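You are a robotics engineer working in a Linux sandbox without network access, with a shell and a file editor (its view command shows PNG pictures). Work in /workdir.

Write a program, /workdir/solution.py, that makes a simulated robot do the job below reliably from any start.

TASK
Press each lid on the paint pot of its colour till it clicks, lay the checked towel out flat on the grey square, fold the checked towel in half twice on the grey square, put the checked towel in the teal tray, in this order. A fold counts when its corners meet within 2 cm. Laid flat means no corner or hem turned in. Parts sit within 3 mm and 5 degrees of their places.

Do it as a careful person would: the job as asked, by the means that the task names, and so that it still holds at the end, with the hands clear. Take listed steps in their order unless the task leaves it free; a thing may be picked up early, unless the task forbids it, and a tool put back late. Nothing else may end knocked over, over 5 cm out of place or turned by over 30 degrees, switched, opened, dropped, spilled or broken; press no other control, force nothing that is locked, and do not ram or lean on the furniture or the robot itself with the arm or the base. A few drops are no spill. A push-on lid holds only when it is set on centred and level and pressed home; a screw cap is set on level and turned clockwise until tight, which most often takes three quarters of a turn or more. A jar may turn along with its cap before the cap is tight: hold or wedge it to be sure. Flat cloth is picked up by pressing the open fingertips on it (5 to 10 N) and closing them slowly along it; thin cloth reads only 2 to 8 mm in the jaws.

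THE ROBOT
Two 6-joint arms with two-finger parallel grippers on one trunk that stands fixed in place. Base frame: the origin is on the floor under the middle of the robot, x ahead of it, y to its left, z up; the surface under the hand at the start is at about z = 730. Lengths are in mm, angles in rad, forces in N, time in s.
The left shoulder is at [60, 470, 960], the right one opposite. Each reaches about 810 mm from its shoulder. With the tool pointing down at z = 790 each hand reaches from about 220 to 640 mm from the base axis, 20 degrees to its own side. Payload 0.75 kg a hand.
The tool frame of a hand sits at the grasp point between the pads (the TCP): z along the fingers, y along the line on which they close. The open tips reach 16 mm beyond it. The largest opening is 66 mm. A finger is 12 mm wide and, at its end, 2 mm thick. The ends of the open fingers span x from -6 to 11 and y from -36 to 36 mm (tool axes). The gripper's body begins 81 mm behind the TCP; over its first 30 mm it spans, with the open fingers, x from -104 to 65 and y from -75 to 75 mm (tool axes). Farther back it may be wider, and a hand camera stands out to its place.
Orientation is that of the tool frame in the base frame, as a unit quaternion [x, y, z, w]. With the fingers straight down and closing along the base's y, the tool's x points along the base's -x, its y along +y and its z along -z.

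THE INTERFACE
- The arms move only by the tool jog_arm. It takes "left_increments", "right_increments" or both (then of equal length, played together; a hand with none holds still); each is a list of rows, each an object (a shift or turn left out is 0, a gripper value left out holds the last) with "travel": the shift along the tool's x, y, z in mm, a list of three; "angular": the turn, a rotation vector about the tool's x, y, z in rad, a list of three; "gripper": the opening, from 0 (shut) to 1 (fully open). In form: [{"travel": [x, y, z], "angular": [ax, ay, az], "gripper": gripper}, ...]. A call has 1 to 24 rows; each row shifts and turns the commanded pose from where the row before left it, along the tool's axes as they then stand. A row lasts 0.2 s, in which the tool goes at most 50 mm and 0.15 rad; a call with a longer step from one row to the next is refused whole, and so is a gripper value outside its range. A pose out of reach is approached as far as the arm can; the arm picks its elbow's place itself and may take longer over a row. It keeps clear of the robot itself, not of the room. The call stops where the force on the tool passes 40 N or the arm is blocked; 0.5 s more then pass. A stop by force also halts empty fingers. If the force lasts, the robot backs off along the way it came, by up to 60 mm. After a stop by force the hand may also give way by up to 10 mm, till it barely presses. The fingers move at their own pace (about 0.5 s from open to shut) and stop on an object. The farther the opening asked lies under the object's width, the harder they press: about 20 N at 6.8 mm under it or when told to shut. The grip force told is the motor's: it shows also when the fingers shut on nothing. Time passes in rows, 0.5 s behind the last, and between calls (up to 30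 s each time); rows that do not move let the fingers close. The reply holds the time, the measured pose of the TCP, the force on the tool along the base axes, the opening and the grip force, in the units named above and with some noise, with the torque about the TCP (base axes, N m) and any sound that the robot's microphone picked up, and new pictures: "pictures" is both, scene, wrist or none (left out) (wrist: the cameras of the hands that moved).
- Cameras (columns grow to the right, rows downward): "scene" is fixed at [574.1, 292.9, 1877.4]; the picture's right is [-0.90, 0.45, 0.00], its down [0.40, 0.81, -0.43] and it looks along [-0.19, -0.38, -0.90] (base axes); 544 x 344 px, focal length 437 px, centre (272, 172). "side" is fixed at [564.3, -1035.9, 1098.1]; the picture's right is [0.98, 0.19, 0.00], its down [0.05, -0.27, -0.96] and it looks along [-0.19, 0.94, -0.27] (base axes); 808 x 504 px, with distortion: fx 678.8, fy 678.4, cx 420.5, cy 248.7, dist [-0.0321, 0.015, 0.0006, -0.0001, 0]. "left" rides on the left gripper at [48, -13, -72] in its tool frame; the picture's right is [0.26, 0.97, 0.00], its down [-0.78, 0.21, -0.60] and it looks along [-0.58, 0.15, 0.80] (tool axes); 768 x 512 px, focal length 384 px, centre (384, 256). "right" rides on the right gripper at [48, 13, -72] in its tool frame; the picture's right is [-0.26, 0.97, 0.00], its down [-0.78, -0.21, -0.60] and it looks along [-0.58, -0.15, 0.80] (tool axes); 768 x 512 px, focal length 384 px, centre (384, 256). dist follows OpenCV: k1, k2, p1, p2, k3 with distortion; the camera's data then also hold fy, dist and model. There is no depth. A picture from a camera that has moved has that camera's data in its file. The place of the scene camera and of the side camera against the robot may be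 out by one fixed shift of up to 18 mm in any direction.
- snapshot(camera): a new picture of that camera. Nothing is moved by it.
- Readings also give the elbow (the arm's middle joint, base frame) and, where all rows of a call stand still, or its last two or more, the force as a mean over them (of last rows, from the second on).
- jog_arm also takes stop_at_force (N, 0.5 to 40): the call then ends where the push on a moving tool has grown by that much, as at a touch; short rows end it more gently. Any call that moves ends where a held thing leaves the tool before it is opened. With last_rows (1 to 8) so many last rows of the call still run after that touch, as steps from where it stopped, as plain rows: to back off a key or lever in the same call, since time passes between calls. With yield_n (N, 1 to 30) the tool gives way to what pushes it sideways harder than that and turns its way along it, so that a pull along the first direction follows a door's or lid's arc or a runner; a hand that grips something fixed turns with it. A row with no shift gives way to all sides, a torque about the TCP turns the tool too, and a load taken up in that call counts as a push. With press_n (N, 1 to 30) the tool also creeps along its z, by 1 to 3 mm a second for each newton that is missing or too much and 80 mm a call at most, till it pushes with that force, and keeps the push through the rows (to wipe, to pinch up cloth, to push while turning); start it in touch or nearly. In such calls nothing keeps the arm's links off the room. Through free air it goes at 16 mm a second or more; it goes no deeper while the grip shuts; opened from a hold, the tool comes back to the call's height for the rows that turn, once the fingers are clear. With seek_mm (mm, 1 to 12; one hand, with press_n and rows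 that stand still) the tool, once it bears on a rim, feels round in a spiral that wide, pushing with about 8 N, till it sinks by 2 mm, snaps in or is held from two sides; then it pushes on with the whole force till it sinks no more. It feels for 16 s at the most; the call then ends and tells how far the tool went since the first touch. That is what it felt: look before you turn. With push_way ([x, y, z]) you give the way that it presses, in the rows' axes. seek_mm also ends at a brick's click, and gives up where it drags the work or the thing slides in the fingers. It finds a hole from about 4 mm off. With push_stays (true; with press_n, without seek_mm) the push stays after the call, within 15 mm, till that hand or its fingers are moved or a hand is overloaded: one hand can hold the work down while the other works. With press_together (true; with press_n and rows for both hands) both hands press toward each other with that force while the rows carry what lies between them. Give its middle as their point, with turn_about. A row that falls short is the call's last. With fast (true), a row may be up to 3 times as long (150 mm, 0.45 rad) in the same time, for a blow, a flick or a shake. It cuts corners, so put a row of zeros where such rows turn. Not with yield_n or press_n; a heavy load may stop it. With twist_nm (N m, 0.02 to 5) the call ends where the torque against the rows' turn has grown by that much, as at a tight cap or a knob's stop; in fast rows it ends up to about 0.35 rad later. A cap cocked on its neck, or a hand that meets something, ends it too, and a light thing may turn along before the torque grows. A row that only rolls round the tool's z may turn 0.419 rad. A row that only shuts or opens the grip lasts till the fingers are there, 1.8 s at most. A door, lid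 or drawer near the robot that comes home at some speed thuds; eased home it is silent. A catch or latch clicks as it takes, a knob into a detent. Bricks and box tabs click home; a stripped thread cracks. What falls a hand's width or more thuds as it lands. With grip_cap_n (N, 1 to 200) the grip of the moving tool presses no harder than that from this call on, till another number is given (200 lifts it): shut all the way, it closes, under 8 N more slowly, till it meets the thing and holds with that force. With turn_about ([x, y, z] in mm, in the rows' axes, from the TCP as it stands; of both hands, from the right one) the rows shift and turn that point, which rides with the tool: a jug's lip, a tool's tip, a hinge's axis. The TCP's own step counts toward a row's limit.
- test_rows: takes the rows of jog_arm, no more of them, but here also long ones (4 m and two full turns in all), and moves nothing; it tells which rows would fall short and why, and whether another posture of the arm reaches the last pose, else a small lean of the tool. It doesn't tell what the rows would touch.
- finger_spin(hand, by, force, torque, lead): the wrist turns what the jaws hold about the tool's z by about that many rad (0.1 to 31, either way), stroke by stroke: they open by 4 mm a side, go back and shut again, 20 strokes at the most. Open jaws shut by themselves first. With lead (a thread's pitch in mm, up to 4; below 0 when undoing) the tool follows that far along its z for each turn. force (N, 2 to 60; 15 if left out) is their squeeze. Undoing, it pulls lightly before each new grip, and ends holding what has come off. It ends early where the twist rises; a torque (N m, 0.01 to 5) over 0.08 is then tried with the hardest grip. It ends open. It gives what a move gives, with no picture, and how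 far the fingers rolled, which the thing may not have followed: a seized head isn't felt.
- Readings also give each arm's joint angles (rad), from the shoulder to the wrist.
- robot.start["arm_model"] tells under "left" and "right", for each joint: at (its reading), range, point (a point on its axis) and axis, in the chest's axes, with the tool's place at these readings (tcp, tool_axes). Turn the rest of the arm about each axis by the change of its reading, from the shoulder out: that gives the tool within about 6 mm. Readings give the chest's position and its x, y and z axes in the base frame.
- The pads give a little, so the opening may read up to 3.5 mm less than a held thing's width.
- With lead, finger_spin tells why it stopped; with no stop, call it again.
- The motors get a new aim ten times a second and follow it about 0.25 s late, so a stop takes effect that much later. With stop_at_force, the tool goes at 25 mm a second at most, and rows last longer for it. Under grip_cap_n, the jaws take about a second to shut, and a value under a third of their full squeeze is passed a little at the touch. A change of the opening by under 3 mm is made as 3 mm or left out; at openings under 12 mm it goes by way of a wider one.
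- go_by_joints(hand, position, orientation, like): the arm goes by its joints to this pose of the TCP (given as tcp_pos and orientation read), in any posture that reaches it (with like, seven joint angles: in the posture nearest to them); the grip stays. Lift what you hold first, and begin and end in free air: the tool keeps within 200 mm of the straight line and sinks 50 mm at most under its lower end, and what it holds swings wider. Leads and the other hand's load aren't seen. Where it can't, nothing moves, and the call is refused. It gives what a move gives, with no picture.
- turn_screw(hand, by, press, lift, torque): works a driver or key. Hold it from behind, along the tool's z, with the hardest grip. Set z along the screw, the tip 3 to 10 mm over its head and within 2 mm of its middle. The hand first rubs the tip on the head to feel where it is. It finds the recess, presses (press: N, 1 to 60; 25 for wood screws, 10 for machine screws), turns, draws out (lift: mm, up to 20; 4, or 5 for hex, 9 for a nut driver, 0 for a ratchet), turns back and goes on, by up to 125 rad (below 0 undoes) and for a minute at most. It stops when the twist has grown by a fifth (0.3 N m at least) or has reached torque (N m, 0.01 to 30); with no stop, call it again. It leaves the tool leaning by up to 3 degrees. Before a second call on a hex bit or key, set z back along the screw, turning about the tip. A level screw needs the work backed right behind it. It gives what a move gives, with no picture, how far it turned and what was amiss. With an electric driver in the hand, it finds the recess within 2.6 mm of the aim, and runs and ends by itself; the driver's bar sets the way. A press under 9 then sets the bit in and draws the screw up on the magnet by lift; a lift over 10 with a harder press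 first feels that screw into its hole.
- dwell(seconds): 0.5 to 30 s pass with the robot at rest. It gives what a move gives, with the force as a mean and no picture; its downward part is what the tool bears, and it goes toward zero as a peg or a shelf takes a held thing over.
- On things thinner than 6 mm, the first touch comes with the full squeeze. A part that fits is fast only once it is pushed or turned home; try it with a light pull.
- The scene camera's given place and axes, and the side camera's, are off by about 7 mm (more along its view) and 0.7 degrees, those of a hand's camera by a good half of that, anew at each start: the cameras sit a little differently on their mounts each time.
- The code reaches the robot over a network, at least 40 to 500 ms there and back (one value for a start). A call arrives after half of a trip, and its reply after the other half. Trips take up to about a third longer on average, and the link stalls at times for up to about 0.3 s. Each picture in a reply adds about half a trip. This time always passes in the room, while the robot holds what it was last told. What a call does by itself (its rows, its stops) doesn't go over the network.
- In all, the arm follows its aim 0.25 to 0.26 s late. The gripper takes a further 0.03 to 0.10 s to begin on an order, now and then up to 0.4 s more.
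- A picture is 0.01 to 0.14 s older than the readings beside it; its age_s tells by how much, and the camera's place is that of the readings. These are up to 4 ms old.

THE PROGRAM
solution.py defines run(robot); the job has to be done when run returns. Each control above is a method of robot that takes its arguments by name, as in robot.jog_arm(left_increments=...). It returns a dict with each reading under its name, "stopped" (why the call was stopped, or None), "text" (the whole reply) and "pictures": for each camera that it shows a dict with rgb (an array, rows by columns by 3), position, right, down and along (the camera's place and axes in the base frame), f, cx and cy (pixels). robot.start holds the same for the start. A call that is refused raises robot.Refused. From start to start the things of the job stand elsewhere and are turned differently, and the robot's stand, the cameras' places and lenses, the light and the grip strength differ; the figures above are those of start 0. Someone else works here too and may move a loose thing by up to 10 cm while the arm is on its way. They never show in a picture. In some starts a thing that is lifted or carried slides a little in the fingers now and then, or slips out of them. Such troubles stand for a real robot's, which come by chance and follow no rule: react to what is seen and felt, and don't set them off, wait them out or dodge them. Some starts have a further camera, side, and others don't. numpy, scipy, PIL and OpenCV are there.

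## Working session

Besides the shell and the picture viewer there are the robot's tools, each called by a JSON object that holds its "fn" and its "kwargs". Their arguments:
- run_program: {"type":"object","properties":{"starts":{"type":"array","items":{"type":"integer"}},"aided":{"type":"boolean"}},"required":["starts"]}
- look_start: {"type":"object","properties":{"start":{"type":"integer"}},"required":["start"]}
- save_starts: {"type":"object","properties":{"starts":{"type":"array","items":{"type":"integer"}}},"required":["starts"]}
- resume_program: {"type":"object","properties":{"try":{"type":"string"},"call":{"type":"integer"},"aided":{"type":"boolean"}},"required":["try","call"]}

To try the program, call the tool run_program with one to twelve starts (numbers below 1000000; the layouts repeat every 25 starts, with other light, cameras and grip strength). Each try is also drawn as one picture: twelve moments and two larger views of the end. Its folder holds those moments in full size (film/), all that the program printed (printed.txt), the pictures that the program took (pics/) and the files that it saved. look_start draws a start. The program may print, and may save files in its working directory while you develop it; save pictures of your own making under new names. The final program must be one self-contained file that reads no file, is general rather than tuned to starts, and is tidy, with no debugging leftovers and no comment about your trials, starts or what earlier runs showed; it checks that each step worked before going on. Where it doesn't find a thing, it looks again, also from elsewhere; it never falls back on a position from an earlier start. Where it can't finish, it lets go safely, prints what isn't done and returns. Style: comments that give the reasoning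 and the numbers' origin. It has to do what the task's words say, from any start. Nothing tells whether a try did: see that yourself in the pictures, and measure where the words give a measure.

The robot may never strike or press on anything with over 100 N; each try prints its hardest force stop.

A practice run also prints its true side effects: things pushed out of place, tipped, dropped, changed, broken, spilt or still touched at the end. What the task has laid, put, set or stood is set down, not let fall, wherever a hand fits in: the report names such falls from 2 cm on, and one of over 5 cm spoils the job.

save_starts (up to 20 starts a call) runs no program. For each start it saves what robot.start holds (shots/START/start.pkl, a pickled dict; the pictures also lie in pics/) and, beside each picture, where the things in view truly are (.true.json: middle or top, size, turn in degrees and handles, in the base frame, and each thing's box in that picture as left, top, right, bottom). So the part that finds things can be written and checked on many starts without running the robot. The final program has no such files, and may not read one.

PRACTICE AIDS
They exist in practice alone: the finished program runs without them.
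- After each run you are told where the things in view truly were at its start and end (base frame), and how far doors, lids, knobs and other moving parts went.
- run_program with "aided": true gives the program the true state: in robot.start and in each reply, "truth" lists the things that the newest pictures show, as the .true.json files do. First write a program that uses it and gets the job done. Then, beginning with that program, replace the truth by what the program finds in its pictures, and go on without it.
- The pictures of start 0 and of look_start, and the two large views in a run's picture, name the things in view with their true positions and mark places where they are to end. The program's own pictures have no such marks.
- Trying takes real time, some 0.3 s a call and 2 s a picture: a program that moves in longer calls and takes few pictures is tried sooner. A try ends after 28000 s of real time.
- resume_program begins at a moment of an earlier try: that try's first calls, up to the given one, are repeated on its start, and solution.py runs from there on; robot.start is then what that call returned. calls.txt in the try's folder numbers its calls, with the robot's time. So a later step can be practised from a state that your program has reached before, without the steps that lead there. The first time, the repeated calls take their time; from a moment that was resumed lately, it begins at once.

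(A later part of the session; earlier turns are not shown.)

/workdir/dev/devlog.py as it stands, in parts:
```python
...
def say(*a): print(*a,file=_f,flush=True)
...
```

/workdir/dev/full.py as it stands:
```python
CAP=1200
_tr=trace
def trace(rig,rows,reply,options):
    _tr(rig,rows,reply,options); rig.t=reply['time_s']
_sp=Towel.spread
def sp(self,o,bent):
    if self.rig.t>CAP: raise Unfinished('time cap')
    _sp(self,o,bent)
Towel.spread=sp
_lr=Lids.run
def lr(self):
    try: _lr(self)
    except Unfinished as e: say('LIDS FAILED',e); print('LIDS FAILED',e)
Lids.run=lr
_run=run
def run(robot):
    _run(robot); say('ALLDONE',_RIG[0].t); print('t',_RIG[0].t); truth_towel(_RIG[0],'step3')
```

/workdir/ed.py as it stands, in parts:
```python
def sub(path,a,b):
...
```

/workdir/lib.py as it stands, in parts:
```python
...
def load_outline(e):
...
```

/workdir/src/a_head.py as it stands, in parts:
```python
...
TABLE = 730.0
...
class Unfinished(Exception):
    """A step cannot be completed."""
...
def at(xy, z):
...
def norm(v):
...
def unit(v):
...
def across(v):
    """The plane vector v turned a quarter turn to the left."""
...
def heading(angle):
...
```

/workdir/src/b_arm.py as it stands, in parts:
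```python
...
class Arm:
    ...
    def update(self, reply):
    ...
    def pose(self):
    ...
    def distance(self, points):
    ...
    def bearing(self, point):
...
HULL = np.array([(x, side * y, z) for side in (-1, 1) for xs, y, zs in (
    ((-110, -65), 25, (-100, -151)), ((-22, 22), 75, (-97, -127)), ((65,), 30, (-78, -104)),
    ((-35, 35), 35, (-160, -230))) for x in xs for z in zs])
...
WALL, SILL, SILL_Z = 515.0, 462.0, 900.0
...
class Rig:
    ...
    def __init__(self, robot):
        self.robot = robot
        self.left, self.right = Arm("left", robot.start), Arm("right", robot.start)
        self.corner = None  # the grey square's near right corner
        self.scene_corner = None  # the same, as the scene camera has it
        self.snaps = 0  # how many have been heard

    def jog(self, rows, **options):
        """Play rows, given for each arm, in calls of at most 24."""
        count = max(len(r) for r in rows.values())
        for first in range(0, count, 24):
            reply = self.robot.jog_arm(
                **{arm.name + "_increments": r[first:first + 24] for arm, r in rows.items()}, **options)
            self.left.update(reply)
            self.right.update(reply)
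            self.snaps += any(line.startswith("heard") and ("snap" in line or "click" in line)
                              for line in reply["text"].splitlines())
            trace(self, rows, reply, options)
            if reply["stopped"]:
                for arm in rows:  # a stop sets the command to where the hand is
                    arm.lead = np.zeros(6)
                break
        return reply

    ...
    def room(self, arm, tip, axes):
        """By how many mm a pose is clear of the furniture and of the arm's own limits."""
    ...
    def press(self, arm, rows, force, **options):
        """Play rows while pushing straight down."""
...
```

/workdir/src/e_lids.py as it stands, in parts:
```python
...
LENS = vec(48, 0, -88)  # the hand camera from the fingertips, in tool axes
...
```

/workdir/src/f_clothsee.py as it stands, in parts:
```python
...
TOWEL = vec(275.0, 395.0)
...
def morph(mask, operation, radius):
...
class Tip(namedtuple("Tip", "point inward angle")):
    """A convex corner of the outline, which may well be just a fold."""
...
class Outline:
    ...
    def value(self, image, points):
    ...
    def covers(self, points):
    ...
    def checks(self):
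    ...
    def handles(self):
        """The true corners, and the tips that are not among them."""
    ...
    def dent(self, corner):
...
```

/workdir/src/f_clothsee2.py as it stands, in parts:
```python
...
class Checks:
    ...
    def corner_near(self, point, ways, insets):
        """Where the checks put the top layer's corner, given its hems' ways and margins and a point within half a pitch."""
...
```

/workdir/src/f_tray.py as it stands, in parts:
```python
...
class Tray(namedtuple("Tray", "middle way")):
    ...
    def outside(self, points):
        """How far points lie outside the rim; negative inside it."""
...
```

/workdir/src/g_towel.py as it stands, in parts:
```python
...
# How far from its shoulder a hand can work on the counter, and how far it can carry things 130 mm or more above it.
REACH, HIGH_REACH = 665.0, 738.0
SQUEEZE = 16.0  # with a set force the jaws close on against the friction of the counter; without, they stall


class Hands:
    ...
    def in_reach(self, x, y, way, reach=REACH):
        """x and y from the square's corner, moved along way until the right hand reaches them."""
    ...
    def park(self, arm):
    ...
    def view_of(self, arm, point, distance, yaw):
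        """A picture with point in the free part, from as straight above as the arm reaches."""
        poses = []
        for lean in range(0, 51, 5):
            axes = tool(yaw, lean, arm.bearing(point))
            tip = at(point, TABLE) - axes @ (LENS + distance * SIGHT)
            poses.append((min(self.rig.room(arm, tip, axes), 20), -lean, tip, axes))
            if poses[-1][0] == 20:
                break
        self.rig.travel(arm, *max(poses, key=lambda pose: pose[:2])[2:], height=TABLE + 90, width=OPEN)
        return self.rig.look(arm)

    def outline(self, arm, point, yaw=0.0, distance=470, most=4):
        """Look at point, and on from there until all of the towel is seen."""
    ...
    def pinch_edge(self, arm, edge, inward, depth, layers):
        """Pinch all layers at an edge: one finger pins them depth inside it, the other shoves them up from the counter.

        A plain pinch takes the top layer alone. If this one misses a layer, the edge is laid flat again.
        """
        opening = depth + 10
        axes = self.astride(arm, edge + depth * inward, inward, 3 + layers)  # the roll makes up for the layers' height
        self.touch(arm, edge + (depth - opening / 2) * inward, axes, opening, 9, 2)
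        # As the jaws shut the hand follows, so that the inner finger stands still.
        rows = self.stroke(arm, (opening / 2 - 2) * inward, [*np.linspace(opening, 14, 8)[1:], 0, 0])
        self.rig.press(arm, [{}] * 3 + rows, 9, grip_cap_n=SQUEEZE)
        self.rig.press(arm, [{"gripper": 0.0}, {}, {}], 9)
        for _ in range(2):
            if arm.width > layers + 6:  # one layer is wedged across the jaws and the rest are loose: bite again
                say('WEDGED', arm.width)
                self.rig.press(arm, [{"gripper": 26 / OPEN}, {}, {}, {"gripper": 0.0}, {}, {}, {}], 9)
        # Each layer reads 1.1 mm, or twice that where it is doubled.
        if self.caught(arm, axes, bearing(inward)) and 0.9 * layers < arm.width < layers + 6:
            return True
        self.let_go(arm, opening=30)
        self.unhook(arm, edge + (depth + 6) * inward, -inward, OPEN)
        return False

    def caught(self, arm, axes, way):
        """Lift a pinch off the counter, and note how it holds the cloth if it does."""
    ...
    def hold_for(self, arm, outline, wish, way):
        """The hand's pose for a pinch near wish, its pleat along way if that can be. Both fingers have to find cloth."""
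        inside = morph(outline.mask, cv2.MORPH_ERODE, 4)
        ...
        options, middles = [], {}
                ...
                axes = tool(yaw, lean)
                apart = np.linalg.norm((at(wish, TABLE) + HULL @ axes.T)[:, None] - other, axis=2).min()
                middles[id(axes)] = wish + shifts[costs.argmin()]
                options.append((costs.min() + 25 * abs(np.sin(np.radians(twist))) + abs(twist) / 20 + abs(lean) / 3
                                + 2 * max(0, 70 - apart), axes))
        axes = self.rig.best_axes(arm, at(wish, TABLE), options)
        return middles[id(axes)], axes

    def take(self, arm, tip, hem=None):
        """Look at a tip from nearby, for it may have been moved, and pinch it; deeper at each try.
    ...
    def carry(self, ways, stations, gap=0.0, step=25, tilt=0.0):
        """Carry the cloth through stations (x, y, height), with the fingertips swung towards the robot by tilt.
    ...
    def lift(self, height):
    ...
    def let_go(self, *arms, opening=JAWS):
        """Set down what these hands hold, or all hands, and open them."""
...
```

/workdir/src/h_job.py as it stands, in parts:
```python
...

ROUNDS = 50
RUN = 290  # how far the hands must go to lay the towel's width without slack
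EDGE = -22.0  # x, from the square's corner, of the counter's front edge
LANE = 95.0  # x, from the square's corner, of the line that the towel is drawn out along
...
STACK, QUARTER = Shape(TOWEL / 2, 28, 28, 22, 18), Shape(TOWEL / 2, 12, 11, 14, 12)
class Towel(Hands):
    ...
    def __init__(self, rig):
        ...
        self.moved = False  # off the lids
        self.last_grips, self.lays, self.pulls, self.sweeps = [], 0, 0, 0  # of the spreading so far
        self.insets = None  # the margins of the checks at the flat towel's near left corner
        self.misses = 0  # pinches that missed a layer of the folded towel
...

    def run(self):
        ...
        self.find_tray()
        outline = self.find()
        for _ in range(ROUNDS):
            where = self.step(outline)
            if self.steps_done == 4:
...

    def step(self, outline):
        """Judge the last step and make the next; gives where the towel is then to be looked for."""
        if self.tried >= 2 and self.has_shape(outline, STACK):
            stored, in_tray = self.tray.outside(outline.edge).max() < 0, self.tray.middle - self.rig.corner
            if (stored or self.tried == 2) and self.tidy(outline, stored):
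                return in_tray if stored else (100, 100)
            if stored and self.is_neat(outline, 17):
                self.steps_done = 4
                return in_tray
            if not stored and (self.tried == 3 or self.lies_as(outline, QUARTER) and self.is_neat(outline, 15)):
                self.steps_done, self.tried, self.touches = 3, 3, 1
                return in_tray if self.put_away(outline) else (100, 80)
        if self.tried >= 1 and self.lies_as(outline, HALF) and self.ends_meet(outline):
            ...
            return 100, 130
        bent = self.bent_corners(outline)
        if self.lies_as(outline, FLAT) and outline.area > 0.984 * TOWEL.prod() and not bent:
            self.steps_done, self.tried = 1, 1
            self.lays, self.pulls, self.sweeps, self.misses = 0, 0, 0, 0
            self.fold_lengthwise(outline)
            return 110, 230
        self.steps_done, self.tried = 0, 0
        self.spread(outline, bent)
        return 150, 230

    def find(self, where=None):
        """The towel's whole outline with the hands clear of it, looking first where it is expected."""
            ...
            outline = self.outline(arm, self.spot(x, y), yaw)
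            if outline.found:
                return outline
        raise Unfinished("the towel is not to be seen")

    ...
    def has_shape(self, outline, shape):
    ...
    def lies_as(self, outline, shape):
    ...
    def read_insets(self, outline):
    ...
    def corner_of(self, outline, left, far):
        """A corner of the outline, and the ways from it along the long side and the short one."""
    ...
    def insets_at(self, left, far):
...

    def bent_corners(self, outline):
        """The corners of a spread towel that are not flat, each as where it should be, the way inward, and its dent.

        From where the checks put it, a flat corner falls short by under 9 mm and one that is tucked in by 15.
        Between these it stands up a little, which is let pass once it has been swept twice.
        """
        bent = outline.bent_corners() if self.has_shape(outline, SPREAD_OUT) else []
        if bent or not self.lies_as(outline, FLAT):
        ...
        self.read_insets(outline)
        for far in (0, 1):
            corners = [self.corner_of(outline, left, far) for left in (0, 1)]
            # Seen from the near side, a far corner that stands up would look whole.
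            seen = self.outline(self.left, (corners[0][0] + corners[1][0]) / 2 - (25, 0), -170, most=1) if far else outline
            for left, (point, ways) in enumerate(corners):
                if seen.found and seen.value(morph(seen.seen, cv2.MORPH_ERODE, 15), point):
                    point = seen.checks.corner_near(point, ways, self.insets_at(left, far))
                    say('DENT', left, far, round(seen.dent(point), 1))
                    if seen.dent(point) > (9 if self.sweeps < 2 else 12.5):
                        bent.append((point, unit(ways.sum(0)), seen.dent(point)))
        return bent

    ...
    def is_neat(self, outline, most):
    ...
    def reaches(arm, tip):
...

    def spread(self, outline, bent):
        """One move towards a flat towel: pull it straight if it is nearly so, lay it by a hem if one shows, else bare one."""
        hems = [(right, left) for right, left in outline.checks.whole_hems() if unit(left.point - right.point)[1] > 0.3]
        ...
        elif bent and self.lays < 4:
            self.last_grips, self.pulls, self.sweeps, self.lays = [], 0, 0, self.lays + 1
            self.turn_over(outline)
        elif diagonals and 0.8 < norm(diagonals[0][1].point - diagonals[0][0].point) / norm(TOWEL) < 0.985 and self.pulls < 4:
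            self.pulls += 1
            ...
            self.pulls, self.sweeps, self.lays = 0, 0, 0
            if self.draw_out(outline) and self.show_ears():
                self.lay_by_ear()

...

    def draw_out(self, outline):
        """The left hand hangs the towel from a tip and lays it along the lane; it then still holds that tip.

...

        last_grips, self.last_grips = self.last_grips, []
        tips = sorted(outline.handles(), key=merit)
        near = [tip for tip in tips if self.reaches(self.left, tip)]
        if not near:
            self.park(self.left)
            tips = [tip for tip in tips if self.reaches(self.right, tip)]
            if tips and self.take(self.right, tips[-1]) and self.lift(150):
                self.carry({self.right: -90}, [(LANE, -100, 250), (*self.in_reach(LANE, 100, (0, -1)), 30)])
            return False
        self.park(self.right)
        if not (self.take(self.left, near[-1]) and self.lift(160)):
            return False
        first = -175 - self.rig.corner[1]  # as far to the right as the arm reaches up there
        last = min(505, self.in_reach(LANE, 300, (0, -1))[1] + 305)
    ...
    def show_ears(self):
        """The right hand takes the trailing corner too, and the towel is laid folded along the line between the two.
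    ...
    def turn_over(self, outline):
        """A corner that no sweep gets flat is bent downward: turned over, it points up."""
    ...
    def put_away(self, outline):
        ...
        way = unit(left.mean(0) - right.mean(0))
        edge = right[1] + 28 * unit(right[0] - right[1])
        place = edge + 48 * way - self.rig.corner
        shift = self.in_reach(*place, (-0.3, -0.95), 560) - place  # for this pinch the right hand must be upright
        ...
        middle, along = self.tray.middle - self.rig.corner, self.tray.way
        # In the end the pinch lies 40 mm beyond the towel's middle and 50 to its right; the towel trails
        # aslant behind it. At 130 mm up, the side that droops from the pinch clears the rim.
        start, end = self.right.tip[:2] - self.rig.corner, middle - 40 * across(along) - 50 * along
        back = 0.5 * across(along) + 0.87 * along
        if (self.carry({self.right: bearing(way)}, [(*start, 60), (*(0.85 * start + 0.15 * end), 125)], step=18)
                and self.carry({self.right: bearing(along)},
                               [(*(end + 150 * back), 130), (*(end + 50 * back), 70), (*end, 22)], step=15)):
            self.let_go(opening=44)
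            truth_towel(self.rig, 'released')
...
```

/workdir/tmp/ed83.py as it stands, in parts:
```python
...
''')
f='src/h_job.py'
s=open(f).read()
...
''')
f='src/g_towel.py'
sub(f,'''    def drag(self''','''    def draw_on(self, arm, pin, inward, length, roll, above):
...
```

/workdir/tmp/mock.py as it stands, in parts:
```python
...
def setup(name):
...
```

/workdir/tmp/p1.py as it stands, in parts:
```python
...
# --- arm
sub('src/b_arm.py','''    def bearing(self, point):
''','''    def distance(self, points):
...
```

View /workdir/tmp/m.png

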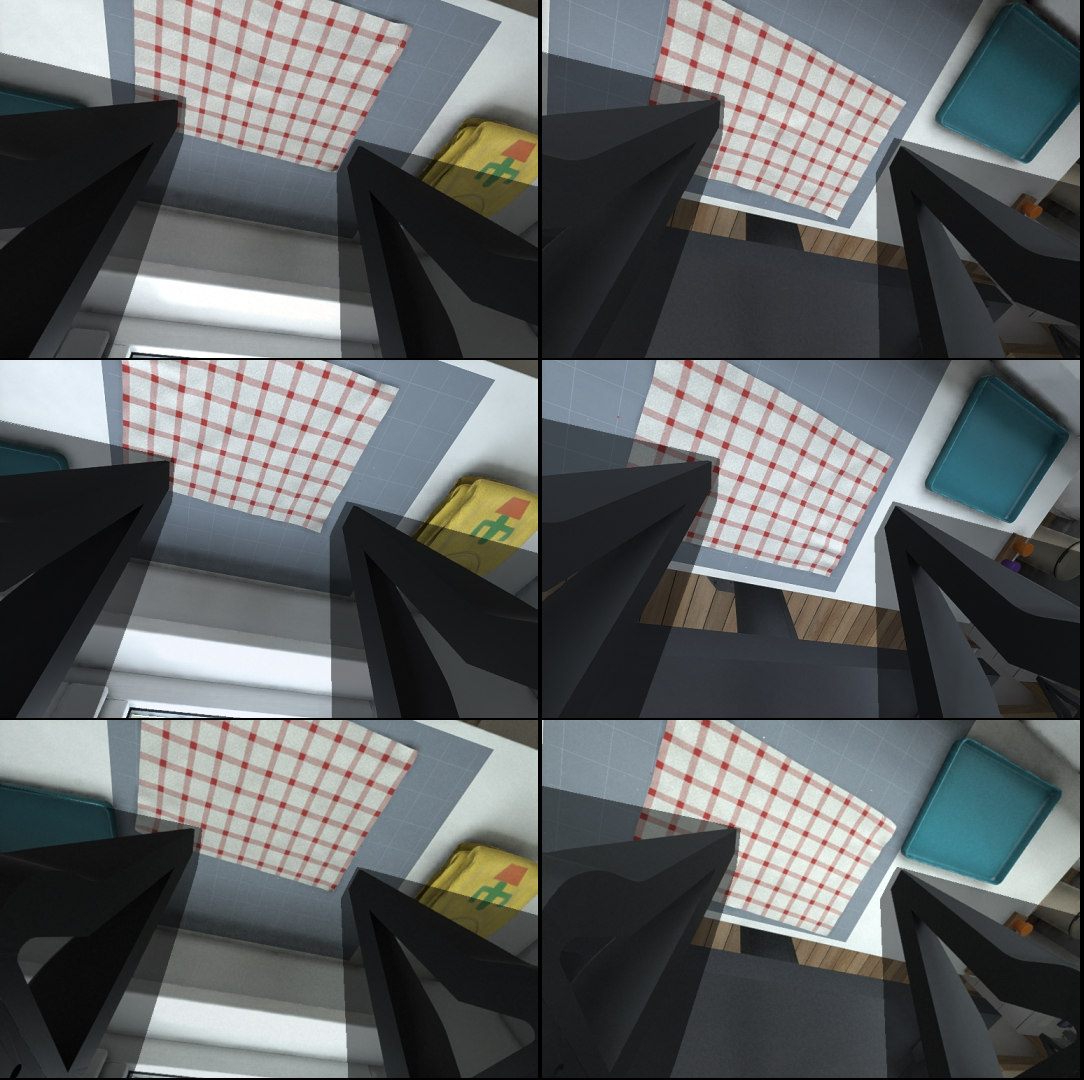

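```bash
cd /workdir && cp -r src src_old7 && cat > tmp/ed84.py <<'EOF'
import sys; sys.path.insert(0,'/workdir')
from ed import sub
H,G,B='src/h_job.py','src/g_towel.py','src/b_arm.py'
sub(B,'''        self.snaps = 0  # how many have been heard
''','''        self.snaps = 0  # how many have been heard
        self.time = 0.0
''')
sub(B,'''            self.right.update(reply)
''','''            self.right.update(reply)
            self.time = reply["time_s"]
''')
sub(H,'''ROUNDS = 50
''','''# Until this time, in s, a towel that has come out badly is spread afresh; that takes up to 700 s more.
PATIENCE, AFRESH = 1200, 700
''')
sub(H,'''        self.last_grips, self.lays, self.pulls, self.sweeps = [], 0, 0, 0  # of the spreading so far
''','''        self.last_grips, self.lays, self.pulls, self.sweeps, self.flips = [], 0, 0, 0, 0  # of the spreading so far
''')
sub(H,'''        outline = self.find()
        for _ in range(ROUNDS):
''','''        outline = self.find((130, 330) if self.moved else None)
        while self.rig.time < PATIENCE + AFRESH:
''')
sub(H,'''        if self.tried >= 2 and self.has_shape(outline, STACK):
''','''        late = self.rig.time > PATIENCE
        if self.tried >= 2 and self.has_shape(outline, STACK):
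''')
sub(H,'''            if stored and self.is_neat(outline, 17):
                self.steps_done = 4
                return in_tray
            if not stored and (self.tried == 3 or self.lies_as(outline, QUARTER) and self.is_neat(outline, 15)):
                self.steps_done, self.tried, self.touches = 3, 3, 1
''','''            if self.tried == 2 and self.lies_as(outline, QUARTER) and self.is_neat(outline, 15):
                self.steps_done = 3
            if stored and self.steps_done == 3 and self.is_neat(outline, 17):
                self.steps_done = 4
                return in_tray
            if stored and late:
                raise Unfinished("the towel lies in the tray, but not neatly folded")
            if not stored and (self.steps_done == 3 or late):
                self.tried, self.touches = 3, 1
''')
sub(H,'''        bent = self.bent_corners(outline)
''','''        bent = self.bent_corners(outline, 12 if self.sweeps < 2 else 15.5 + 3 * self.flips + 6 * late)
''')
sub(H,'''            self.lays, self.pulls, self.sweeps, self.misses = 0, 0, 0, 0
''','''            self.lays, self.pulls, self.sweeps, self.flips, self.misses = 0, 0, 0, 0, 0
''')
sub(H,'''        self.steps_done, self.tried = 0, 0
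        self.spread(outline, bent)
''','''        folded = self.tried >= 2 and outline.area < TOWEL.prod() / 3
        self.steps_done, self.tried = 0, 0
        self.spread(outline, bent, folded)
''')
sub(H,'''            if outline.found:
                return outline
''','''            if outline.area > 8000:  # half of the tightest heap; the paint set can look like a few checks
                return outline
''')
sub(H,'''    def bent_corners(self, outline):
        """The corners of a spread towel that are not flat, each as where it should be, the way inward, and its dent.

        From where the checks put it, a flat corner falls short by under 9 mm and one that is tucked in by 15.
        Between these it stands up a little, which is let pass once it has been swept twice.
        """
''','''    def bent_corners(self, outline, most):
        """The corners of a spread towel that are not flat, each as where it should be, the way inward, and its dent.

        Each is seen at 30 degrees from outside. A flat one then falls short of where the checks put it
        by under 9 mm, and one that stands up by about its height.
        """
''')
sub(H,'''        for far in (0, 1):
            corners = [self.corner_of(outline, left, far) for left in (0, 1)]
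            # Seen from the near side, a far corner that stands up would look whole.
            seen = self.outline(self.left, (corners[0][0] + corners[1][0]) / 2 - (25, 0), -170, most=1) if far else outline
            for left, (point, ways) in enumerate(corners):
                if seen.found and seen.value(morph(seen.seen, cv2.MORPH_ERODE, 15), point):
                    point = seen.checks.corner_near(point, ways, self.insets_at(left, far))
                    say('DENT', left, far, round(seen.dent(point), 1))
                    if seen.dent(point) > (9 if self.sweeps < 2 else 12.5):
                        bent.append((point, unit(ways.sum(0)), seen.dent(point)))
''','''        for left, far in product((1, 0), (0, 1)):
            point, ways = self.corner_of(outline, left, far)
            seen = self.outline(self.left if left else self.right, point + (-110, 25) @ ways, bearing(ways[0]), 380, 1)
            if not (seen.found and seen.value(morph(seen.seen, cv2.MORPH_ERODE, 22), point)):
                say('UNSEEN')
                seen = outline
            point = seen.checks.corner_near(point, ways, self.insets_at(left, far))
            say('DENT', left, far, round(seen.dent(point), 1))
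            if seen.dent(point) > most:
                bent.append((point, unit(ways.sum(0)), seen.dent(point)))
''')
sub(H,'''    def spread(self, outline, bent):
''','''    def spread(self, outline, bent, folded):
''')
sub(H,'''            self.last_grips, self.pulls, self.sweeps, self.lays = [], 0, 0, self.lays + 1
            self.turn_over(outline)
''','''            self.last_grips, self.pulls, self.sweeps, self.lays, self.flips = [], 0, 0, self.lays + 1, self.flips + 1
            self.turn_over(outline)
''')
sub(H,'''            if self.draw_out(outline) and self.show_ears():
''','''            if self.draw_out(outline, folded) and self.show_ears():
''')
sub(H,'''    def draw_out(self, outline):
''','''    def draw_out(self, outline, folded=False):
''')
sub(H,'''        tips = sorted(outline.handles(), key=merit)
        near = [tip for tip in tips if self.reaches(self.left, tip)]
        if not near:
            self.park(self.left)
            tips = [tip for tip in tips if self.reaches(self.right, tip)]
            if tips and self.take(self.right, tips[-1]) and self.lift(150):
                self.carry({self.right: -90}, [(LANE, -100, 250), (*self.in_reach(LANE, 100, (0, -1)), 30)])
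            return False
        self.park(self.right)
        if not (self.take(self.left, near[-1]) and self.lift(160)):
            return False
''','''        tips, middle = sorted(outline.handles(), key=merit), outline.points.mean(0)
        if folded:  # it opens only if hung from its right end, and best from the far corner, which is one of its own
            tips = sorted((tip for tip in tips if tip.point[1] < middle[1] - 40), key=lambda tip: tip.point[0])
        near = [tip for tip in tips if self.reaches(self.left, tip)]
        if not near:
            self.park(self.left)
            edge = outline.edge[self.right.distance(outline.edge).argmin()]
            tips = [tip for tip in [Tip(edge, unit(middle - edge), 180)] + tips if self.reaches(self.right, tip)]
            if tips and self.take(self.right, tips[-1]) and self.lift(150):
                self.carry({self.right: -90}, [(LANE + 30, -150, 380), (*self.in_reach(LANE, 220, (0, -1)), 30)])
                self.last_grips = [self.right.tip[:2]]
            return False
        self.park(self.right)
        if not (self.take(self.left, near[-1]) and self.lift(160)):
            self.last_grips = [near[-1].point]
            return False
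''')
sub(H,'''        edge = right[1] + 28 * unit(right[0] - right[1])
''','''        edge = right[1] + 35 * unit(right[0] - right[1])
''')
sub(H,'''        # In the end the pinch lies 40 mm beyond the towel's middle and 50 to its right; the towel trails
        # aslant behind it. At 130 mm up, the side that droops from the pinch clears the rim.
        start, end = self.right.tip[:2] - self.rig.corner, middle - 40 * across(along) - 50 * along
        back = 0.5 * across(along) + 0.87 * along
        if (self.carry({self.right: bearing(way)}, [(*start, 60), (*(0.85 * start + 0.15 * end), 125)], step=18)
                and self.carry({self.right: bearing(along)},
                               [(*(end + 150 * back), 130), (*(end + 50 * back), 70), (*end, 22)], step=15)):
''','''        # In the end the pinch lies 40 mm beyond the tray's middle and 50 to its right; the towel trails aslant
        # behind it. The side that droops from the pinch clears the rim at 125 mm up, and is drawn out first.
        ways = np.array([across(along), along])
        start, end = self.right.tip[:2] - self.rig.corner, middle - (40, 50) @ ways
        descent = [(*(end + back @ ways), height) for *back, height in ((108, 100, 125), (25, 50, 68), (0, 0, 22))]
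        if (self.carry({self.right: bearing(way)}, [(*start, 60), (*(0.85 * start + 0.15 * end), 125)], step=18)
                and self.carry({self.right: bearing(along)}, descent, step=15)):
''')
sub(G,'''        poses = []
        for lean in range(0, 51, 5):
''','''        poses = []
        point = point[:2] - max(0, arm.distance(point) - FARTHEST) * heading(arm.bearing(point))
        for lean in range(0, 51, 5):
''')
sub(G,'''REACH, HIGH_REACH = 665.0, 738.0
''','''REACH, HIGH_REACH = 665.0, 738.0
FARTHEST = 900.0  # and how far it can look, leaning by 50 degrees
''')
sub(G,'''        self.rig.press(arm, [{}] * 3 + rows, 9, grip_cap_n=SQUEEZE)
''','''        jammed = self.rig.press(arm, [{}] * 3 + rows, 9, grip_cap_n=SQUEEZE)["stopped"]
''')
sub(G,'''                say('WEDGED', arm.width)
''','''                say('WEDGED', arm.width)
                jammed = True
''')
sub(G,'''        # Each layer reads 1.1 mm, or twice that where it is doubled.
        if self.caught(arm, axes, bearing(inward)) and 0.9 * layers < arm.width < layers + 6:
''','''        # Each layer reads 1.1 mm, or twice that where it is doubled; after a jam only that proves that all are in.
        if self.caught(arm, axes, bearing(inward)) and (1.6 if jammed else 0.9) * layers < arm.width < layers + 6:
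''')
sub(G,'''                apart = np.linalg.norm((at(wish, TABLE) + HULL @ axes.T)[:, None] - other, axis=2).min()
''','''                hull = at(wish, TABLE) + HULL @ axes.T
                apart = np.linalg.norm(hull[:, None] - other, axis=2).min()
                under_sill = hull[:, 0].max() - (self.rig.corner[0] + SILL - 15)  # it could not be lifted from there
''')
sub(G,'''                                + 2 * max(0, 70 - apart), axes))
''','''                                + 2 * max(0, 70 - apart) + 6 * max(0, under_sill), axes))
''')
sub(G,'''            if not near:
                return False
            tip = min(near, key=lambda other: norm(other.point - tip.point) + 3 * other.error)
''','''            if not near and (hem is not None or not outline.covers(tip.point + 43 * tip.inward)):
                return False
            tip = min(near, key=lambda other: norm(other.point - tip.point) + 3 * other.error, default=tip)
''')
EOF
python3 tmp/ed84.py && sed -i 's/def sp(self,o,bent):/def sp(self,o,*a):/; s/_sp(self,o,bent)/_sp(self,o,*a)/' dev/full.py && cat > tmp/mock4.py <<'EOF'
import sys; sys.argv=sys.argv[:1]
exec(open('/workdir/tmp/mock.py').read().split("if __name__")[0])
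IDX=pickle.load(open('tmp/idx80.pkl','rb')); lib.debug_view=lambda *a:None
def t(name,flat,tried,wmin=2.5,done=0,touches=0,views=False):
    print('==',name); r,rig,tw,o=setup(name); r.taut=335; r.wmin=wmin; rig.look=lambda arm:o.views[0]
    if views:
        def look(arm):
            tip,ax=arm.pose(); cam=tip+ax@LENS; print('   cam',arm.name,cam-at(rig.corner,730),'lean %.0f'%np.degrees(np.arccos(-ax[2,2])),'room %.0f'%rig.room(arm,tip,ax)); return o.views[0]
        rig.look=look
    tw.read_insets(load_outline(IDX[flat])); tw.tried=tried; tw.steps_done=done; tw.touches=touches
    try: print(tw.step(o)); tw.let_go(); print('  t',round(r.t))
    except Exception: traceback.print_exc()
for n in('083s150:345','083s155:547','083s167:356','080s148:248','083s173:323'):
    if n in IDX: t(n,n,0,views=True)
    else: print(n,[k for k in IDX if k.startswith(n[:7])])
t('083s150:427','083s150:347',2,done=2,touches=3)
t('083s167:467','083s167:358',2,done=2,touches=5)
t('083s151:381','083s151:294',3,done=3,touches=3)
t('083s170:483','083s170:366',3,done=3,touches=3)
t('083s173:439','083s173:337',3,done=3,touches=3)
t('083s173:447','083s173:337',0)
t('080s146:343','080s146:241',3,done=3,touches=3)
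t('080s109:426','080s109:370',2,8,done=2)
t('083s173:404','083s173:337',3,8,done=3)
t('083s158:380','083s158:313',3,8,done=3)
r,rig,tw,o=setup('083s173:404')
for d in(800,850,900,950):
  for arm,b in((rig.left,-60),(rig.right,50)):
    for yaw in(0,-60):
      tw.view_of(arm,arm.shoulder[:2]+d*heading(b),470,yaw); tip,ax=arm.pose(); print(d,arm.name,yaw,'room %.0f'%rig.room(arm,tip,ax),'lean %.0f'%np.degrees(np.arccos(-ax[2,2])))
EOF
time python3 tmp/mock4.py 2>&1 | grep -v "^SHAPE" | cut -c1-250; cat dev/e46.py | head -30
```

```text
083s150:345 ['083s150:48', '083s150:50', '083s150:136', '083s150:142', '083s150:144', '083s150:147', '083s150:153', '083s150:155', '083s150:173', '083s150:175', '083s150:190', '083s150:192', '083s150:218', '083s150:220', '083s150:228', '083s150:261',
== 083s155:547
   cam left [ 85.6 642.6 366.2] lean 1 room 83
DENT 1 0 6.7
   cam left [298.7 636.9 365. ] lean 0 room 66
DENT 1 1 13.3
   cam right [  48.8 -155.4  364.6] lean 1 room 83
DENT 0 0 5.3
   cam right [ 264.7 -163.7  364.8] lean 0 room 26
DENT 0 1 3.3
HEMS 0.99 2 pulls 0 lays 0
SWEEP left [314.8 436.9] 13.33213596707718
(150, 230)
  t 27
== 083s167:356
   cam left [ 76.3 628.7 370.2] lean 0 room 83
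DENT 1 0 1.8
   cam left [280.1 608.9 364.4] lean 5 room 48
DENT 1 1 4.1
   cam right [  53.4 -167.3  367. ] lean 1 room 76
DENT 0 0 8.0
   cam right [ 215.2 -219.2  350.2] lean 10 room 52
DENT 0 1 3.3
HALFWAY 4.9
   cam left [170.6 132.2 110. ] lean 14 room 35
MIDDLE left first -1.6 tip -0.1
   cam left [179.8 435.6 115.5] lean 3 room 47
MIDDLE left first -1.3 tip -1.6
PINCH left [191.6 381.3] twist 0 2.5 0.1
PINCH right [173.8  64.5] twist 0 2.5 0.0
(110, 230)
  t 63
== 080s148:248
HEMS 1.01 2 pulls 0 lays 0
DRAG
(150, 230)
  t 16
== 083s173:323
HEMS 0.82 0 pulls 0 lays 0
   cam left [-23.4  -8.8 248.1] lean 1 room 69
TIP [ 7.5 26.6] Corner 47  shift [0. 0.]
PINCH left [36.7 57.9] twist 0 2.5 0.0
   cam right [  42.8 -192.2  392.8] lean 8 room 56
(150, 230)
  t 38
== 083s150:427
LAG [3.9 8.5] False 3
HEMS 0.26 0 pulls 0 lays 0
TIP [198.9  12.9] Tip 134  shift [0. 0.]
PINCH left [168.7  40.5] twist 0 2.5 0.1
(150, 230)
  t 39
== 083s167:467
LAG [13.1  9. ] False 5
NEAT [13.1  9. ] even 0.94
HEMS 0.27 0 pulls 0 lays 0
TIP [162.4  25. ] Tip 125  shift [0. 0.]
PINCH left [138.7  57.7] twist -15 2.5 0.1
(150, 230)
  t 39
== 083s151:381
LAG [21.3 11.6] True 3
NEAT [21.3 11.6] even 0.64
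HEMS 0.23 0 pulls 0 lays 0
TIP [ 470.9 -242.6] Tip 134  shift [0. 4.]
PINCH right [ 444.6 -206.6] twist 45 2.5 0.1
(150, 230)
  t 37
== 083s170:483
LAG [ 22.9 -13.6] True 3
NEAT [ 22.9 -13.6] even 0.61
HEMS 0.24 0 pulls 0 lays 0
TIP [ 430.7 -198.2] Tip 140  shift [0. 0.]
PINCH right [ 406.5 -166.7] twist 30 2.5 0.0
(150, 230)
  t 35
== 083s173:439
HEMS 0.21 0 pulls 0 lays 0
(150, 230)
  t 5
== 083s173:447
HEMS 0.21 0 pulls 0 lays 0
(150, 230)
  t 5
== 080s146:343
LAG [20.3  1. ] True 3
NEAT [20.3  1. ] even 0.46
HEMS 0.26 0 pulls 0 lays 0
TIP [ 339.1 -227.8] Tip 31  shift [0. 0.]
PINCH right [ 380.2 -205.7] twist 0 2.5 0.1
(150, 230)
  t 29
== 080s109:426
LAG [2.9 4.3] False 0
NEAT [2.9 4.3] even 0.99
PINCH right [150.8  76.1] twist -90 8 0.0
[ 372. -158.]
  t 46
== 083s173:404
PINCH right [ 99.2 -73.9] twist -90 8 0.0
[ 336. -134.]
  t 64
== 083s158:380
PINCH right [136.2  -0.5] twist -90 8 0.1
[ 387. -182.]
  t 53
800 left 0 room 49 lean 29
800 left -60 room 37 lean 25
800 right 0 room 59 lean 29
800 right -60 room 47 lean 35
850 left 0 room 54 lean 37
850 left -60 room 42 lean 28
850 right 0 room 53 lean 35
850 right -60 room 49 lean 40
900 left 0 room 45 lean 42
900 left -60 room 46 lean 33
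900 right 0 room 23 lean 35
900 right -60 room 39 lean 47
950 left 0 room 45 lean 42
950 left -60 room 46 lean 33
950 right 0 room 21 lean 33
950 right -60 room 39 lean 47
def uncrease(T,arm,corner,inward,tilt,depth=19,opening=34):
    rig=T.rig
    axes=T.astride(arm,corner+depth*inward,inward,2)
    T.touch(arm,corner+(depth-opening/2)*inward,axes,opening,6); rig.look(arm)
    rig.press(arm,T.stroke(arm,(opening/2-2)*inward,[*np.linspace(opening,14,4)[1:],0,0])+[{}],6,grip_cap_n=SQUEEZE)
    if not T.caught(arm,axes,bearing(inward)): 
        rig.grip([arm],30); T.withdraw(arm); return
    rig.look(arm); truth_towel(rig,'bit')
    p=corner+depth*inward; swung=turn(at(-across(inward),0)*np.radians(tilt))@axes
    rig.move({arm:[(at(p+25*inward,TABLE+45),axes),(at(p+90*inward,TABLE+70),swung)]},step=15); truth_towel(rig,'swung'); rig.look(arm)
    rig.move({arm:[(at(p+40*inward,TABLE+55),axes),(at(p+4*inward,TABLE+18),axes)]},step=15)
    T.let_go(opening=30); truth_towel(rig,'released'); rig.look(arm)
def pinch_edge(self, arm, edge, inward, depth, layers, roll=5, force=9, out=10):
    opening = depth + out
    axes = self.astride(arm, edge + depth * inward, inward, roll)
    self.touch(arm, edge + (depth - opening / 2) * inward, axes, opening, force, 2); self.rig.look(arm)
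    ws=np.linspace(opening,14,8)
    for k in (1,3,5):
        self.rig.press(arm,[{}]*(3 if k==1 else 0)+self.stroke(arm,(ws[0]-ws[2])/2*inward,ws[k:k+2])+[{}],force,grip_cap_n=SQUEEZE,push_stays=True); self.rig.look(arm)
    self.rig.press(arm, self.stroke(arm,8*inward,[14,0,0])+[{}, {}], force); self.rig.look(arm)
    ok=self.caught(arm, axes, bearing(inward)); self.rig.look(arm); truth_towel(self.rig,'bit')
    return ok
def draw_on(T,top,target,opening=62,force=8):
    arm=T.left; way=unit(target-top); lag=norm(target-top)
    pin=target+(-22,5)
    axes=T.astride(arm,pin,-way,1)
    T.touch(arm,pin-opening/2*way,axes,opening,force,6); T.rig.look(arm)
    T.rig.press(arm,T.stroke(arm,lag/2*way,np.linspace(opening,opening-lag,4)[1:])+[{},{}],force,grip_cap_n=SQUEEZE); T.rig.look(arm)
    T.withdraw(arm)
def fix(T):
real	0m18.073s
user	0m17.948s
sys	0m0.413s
```

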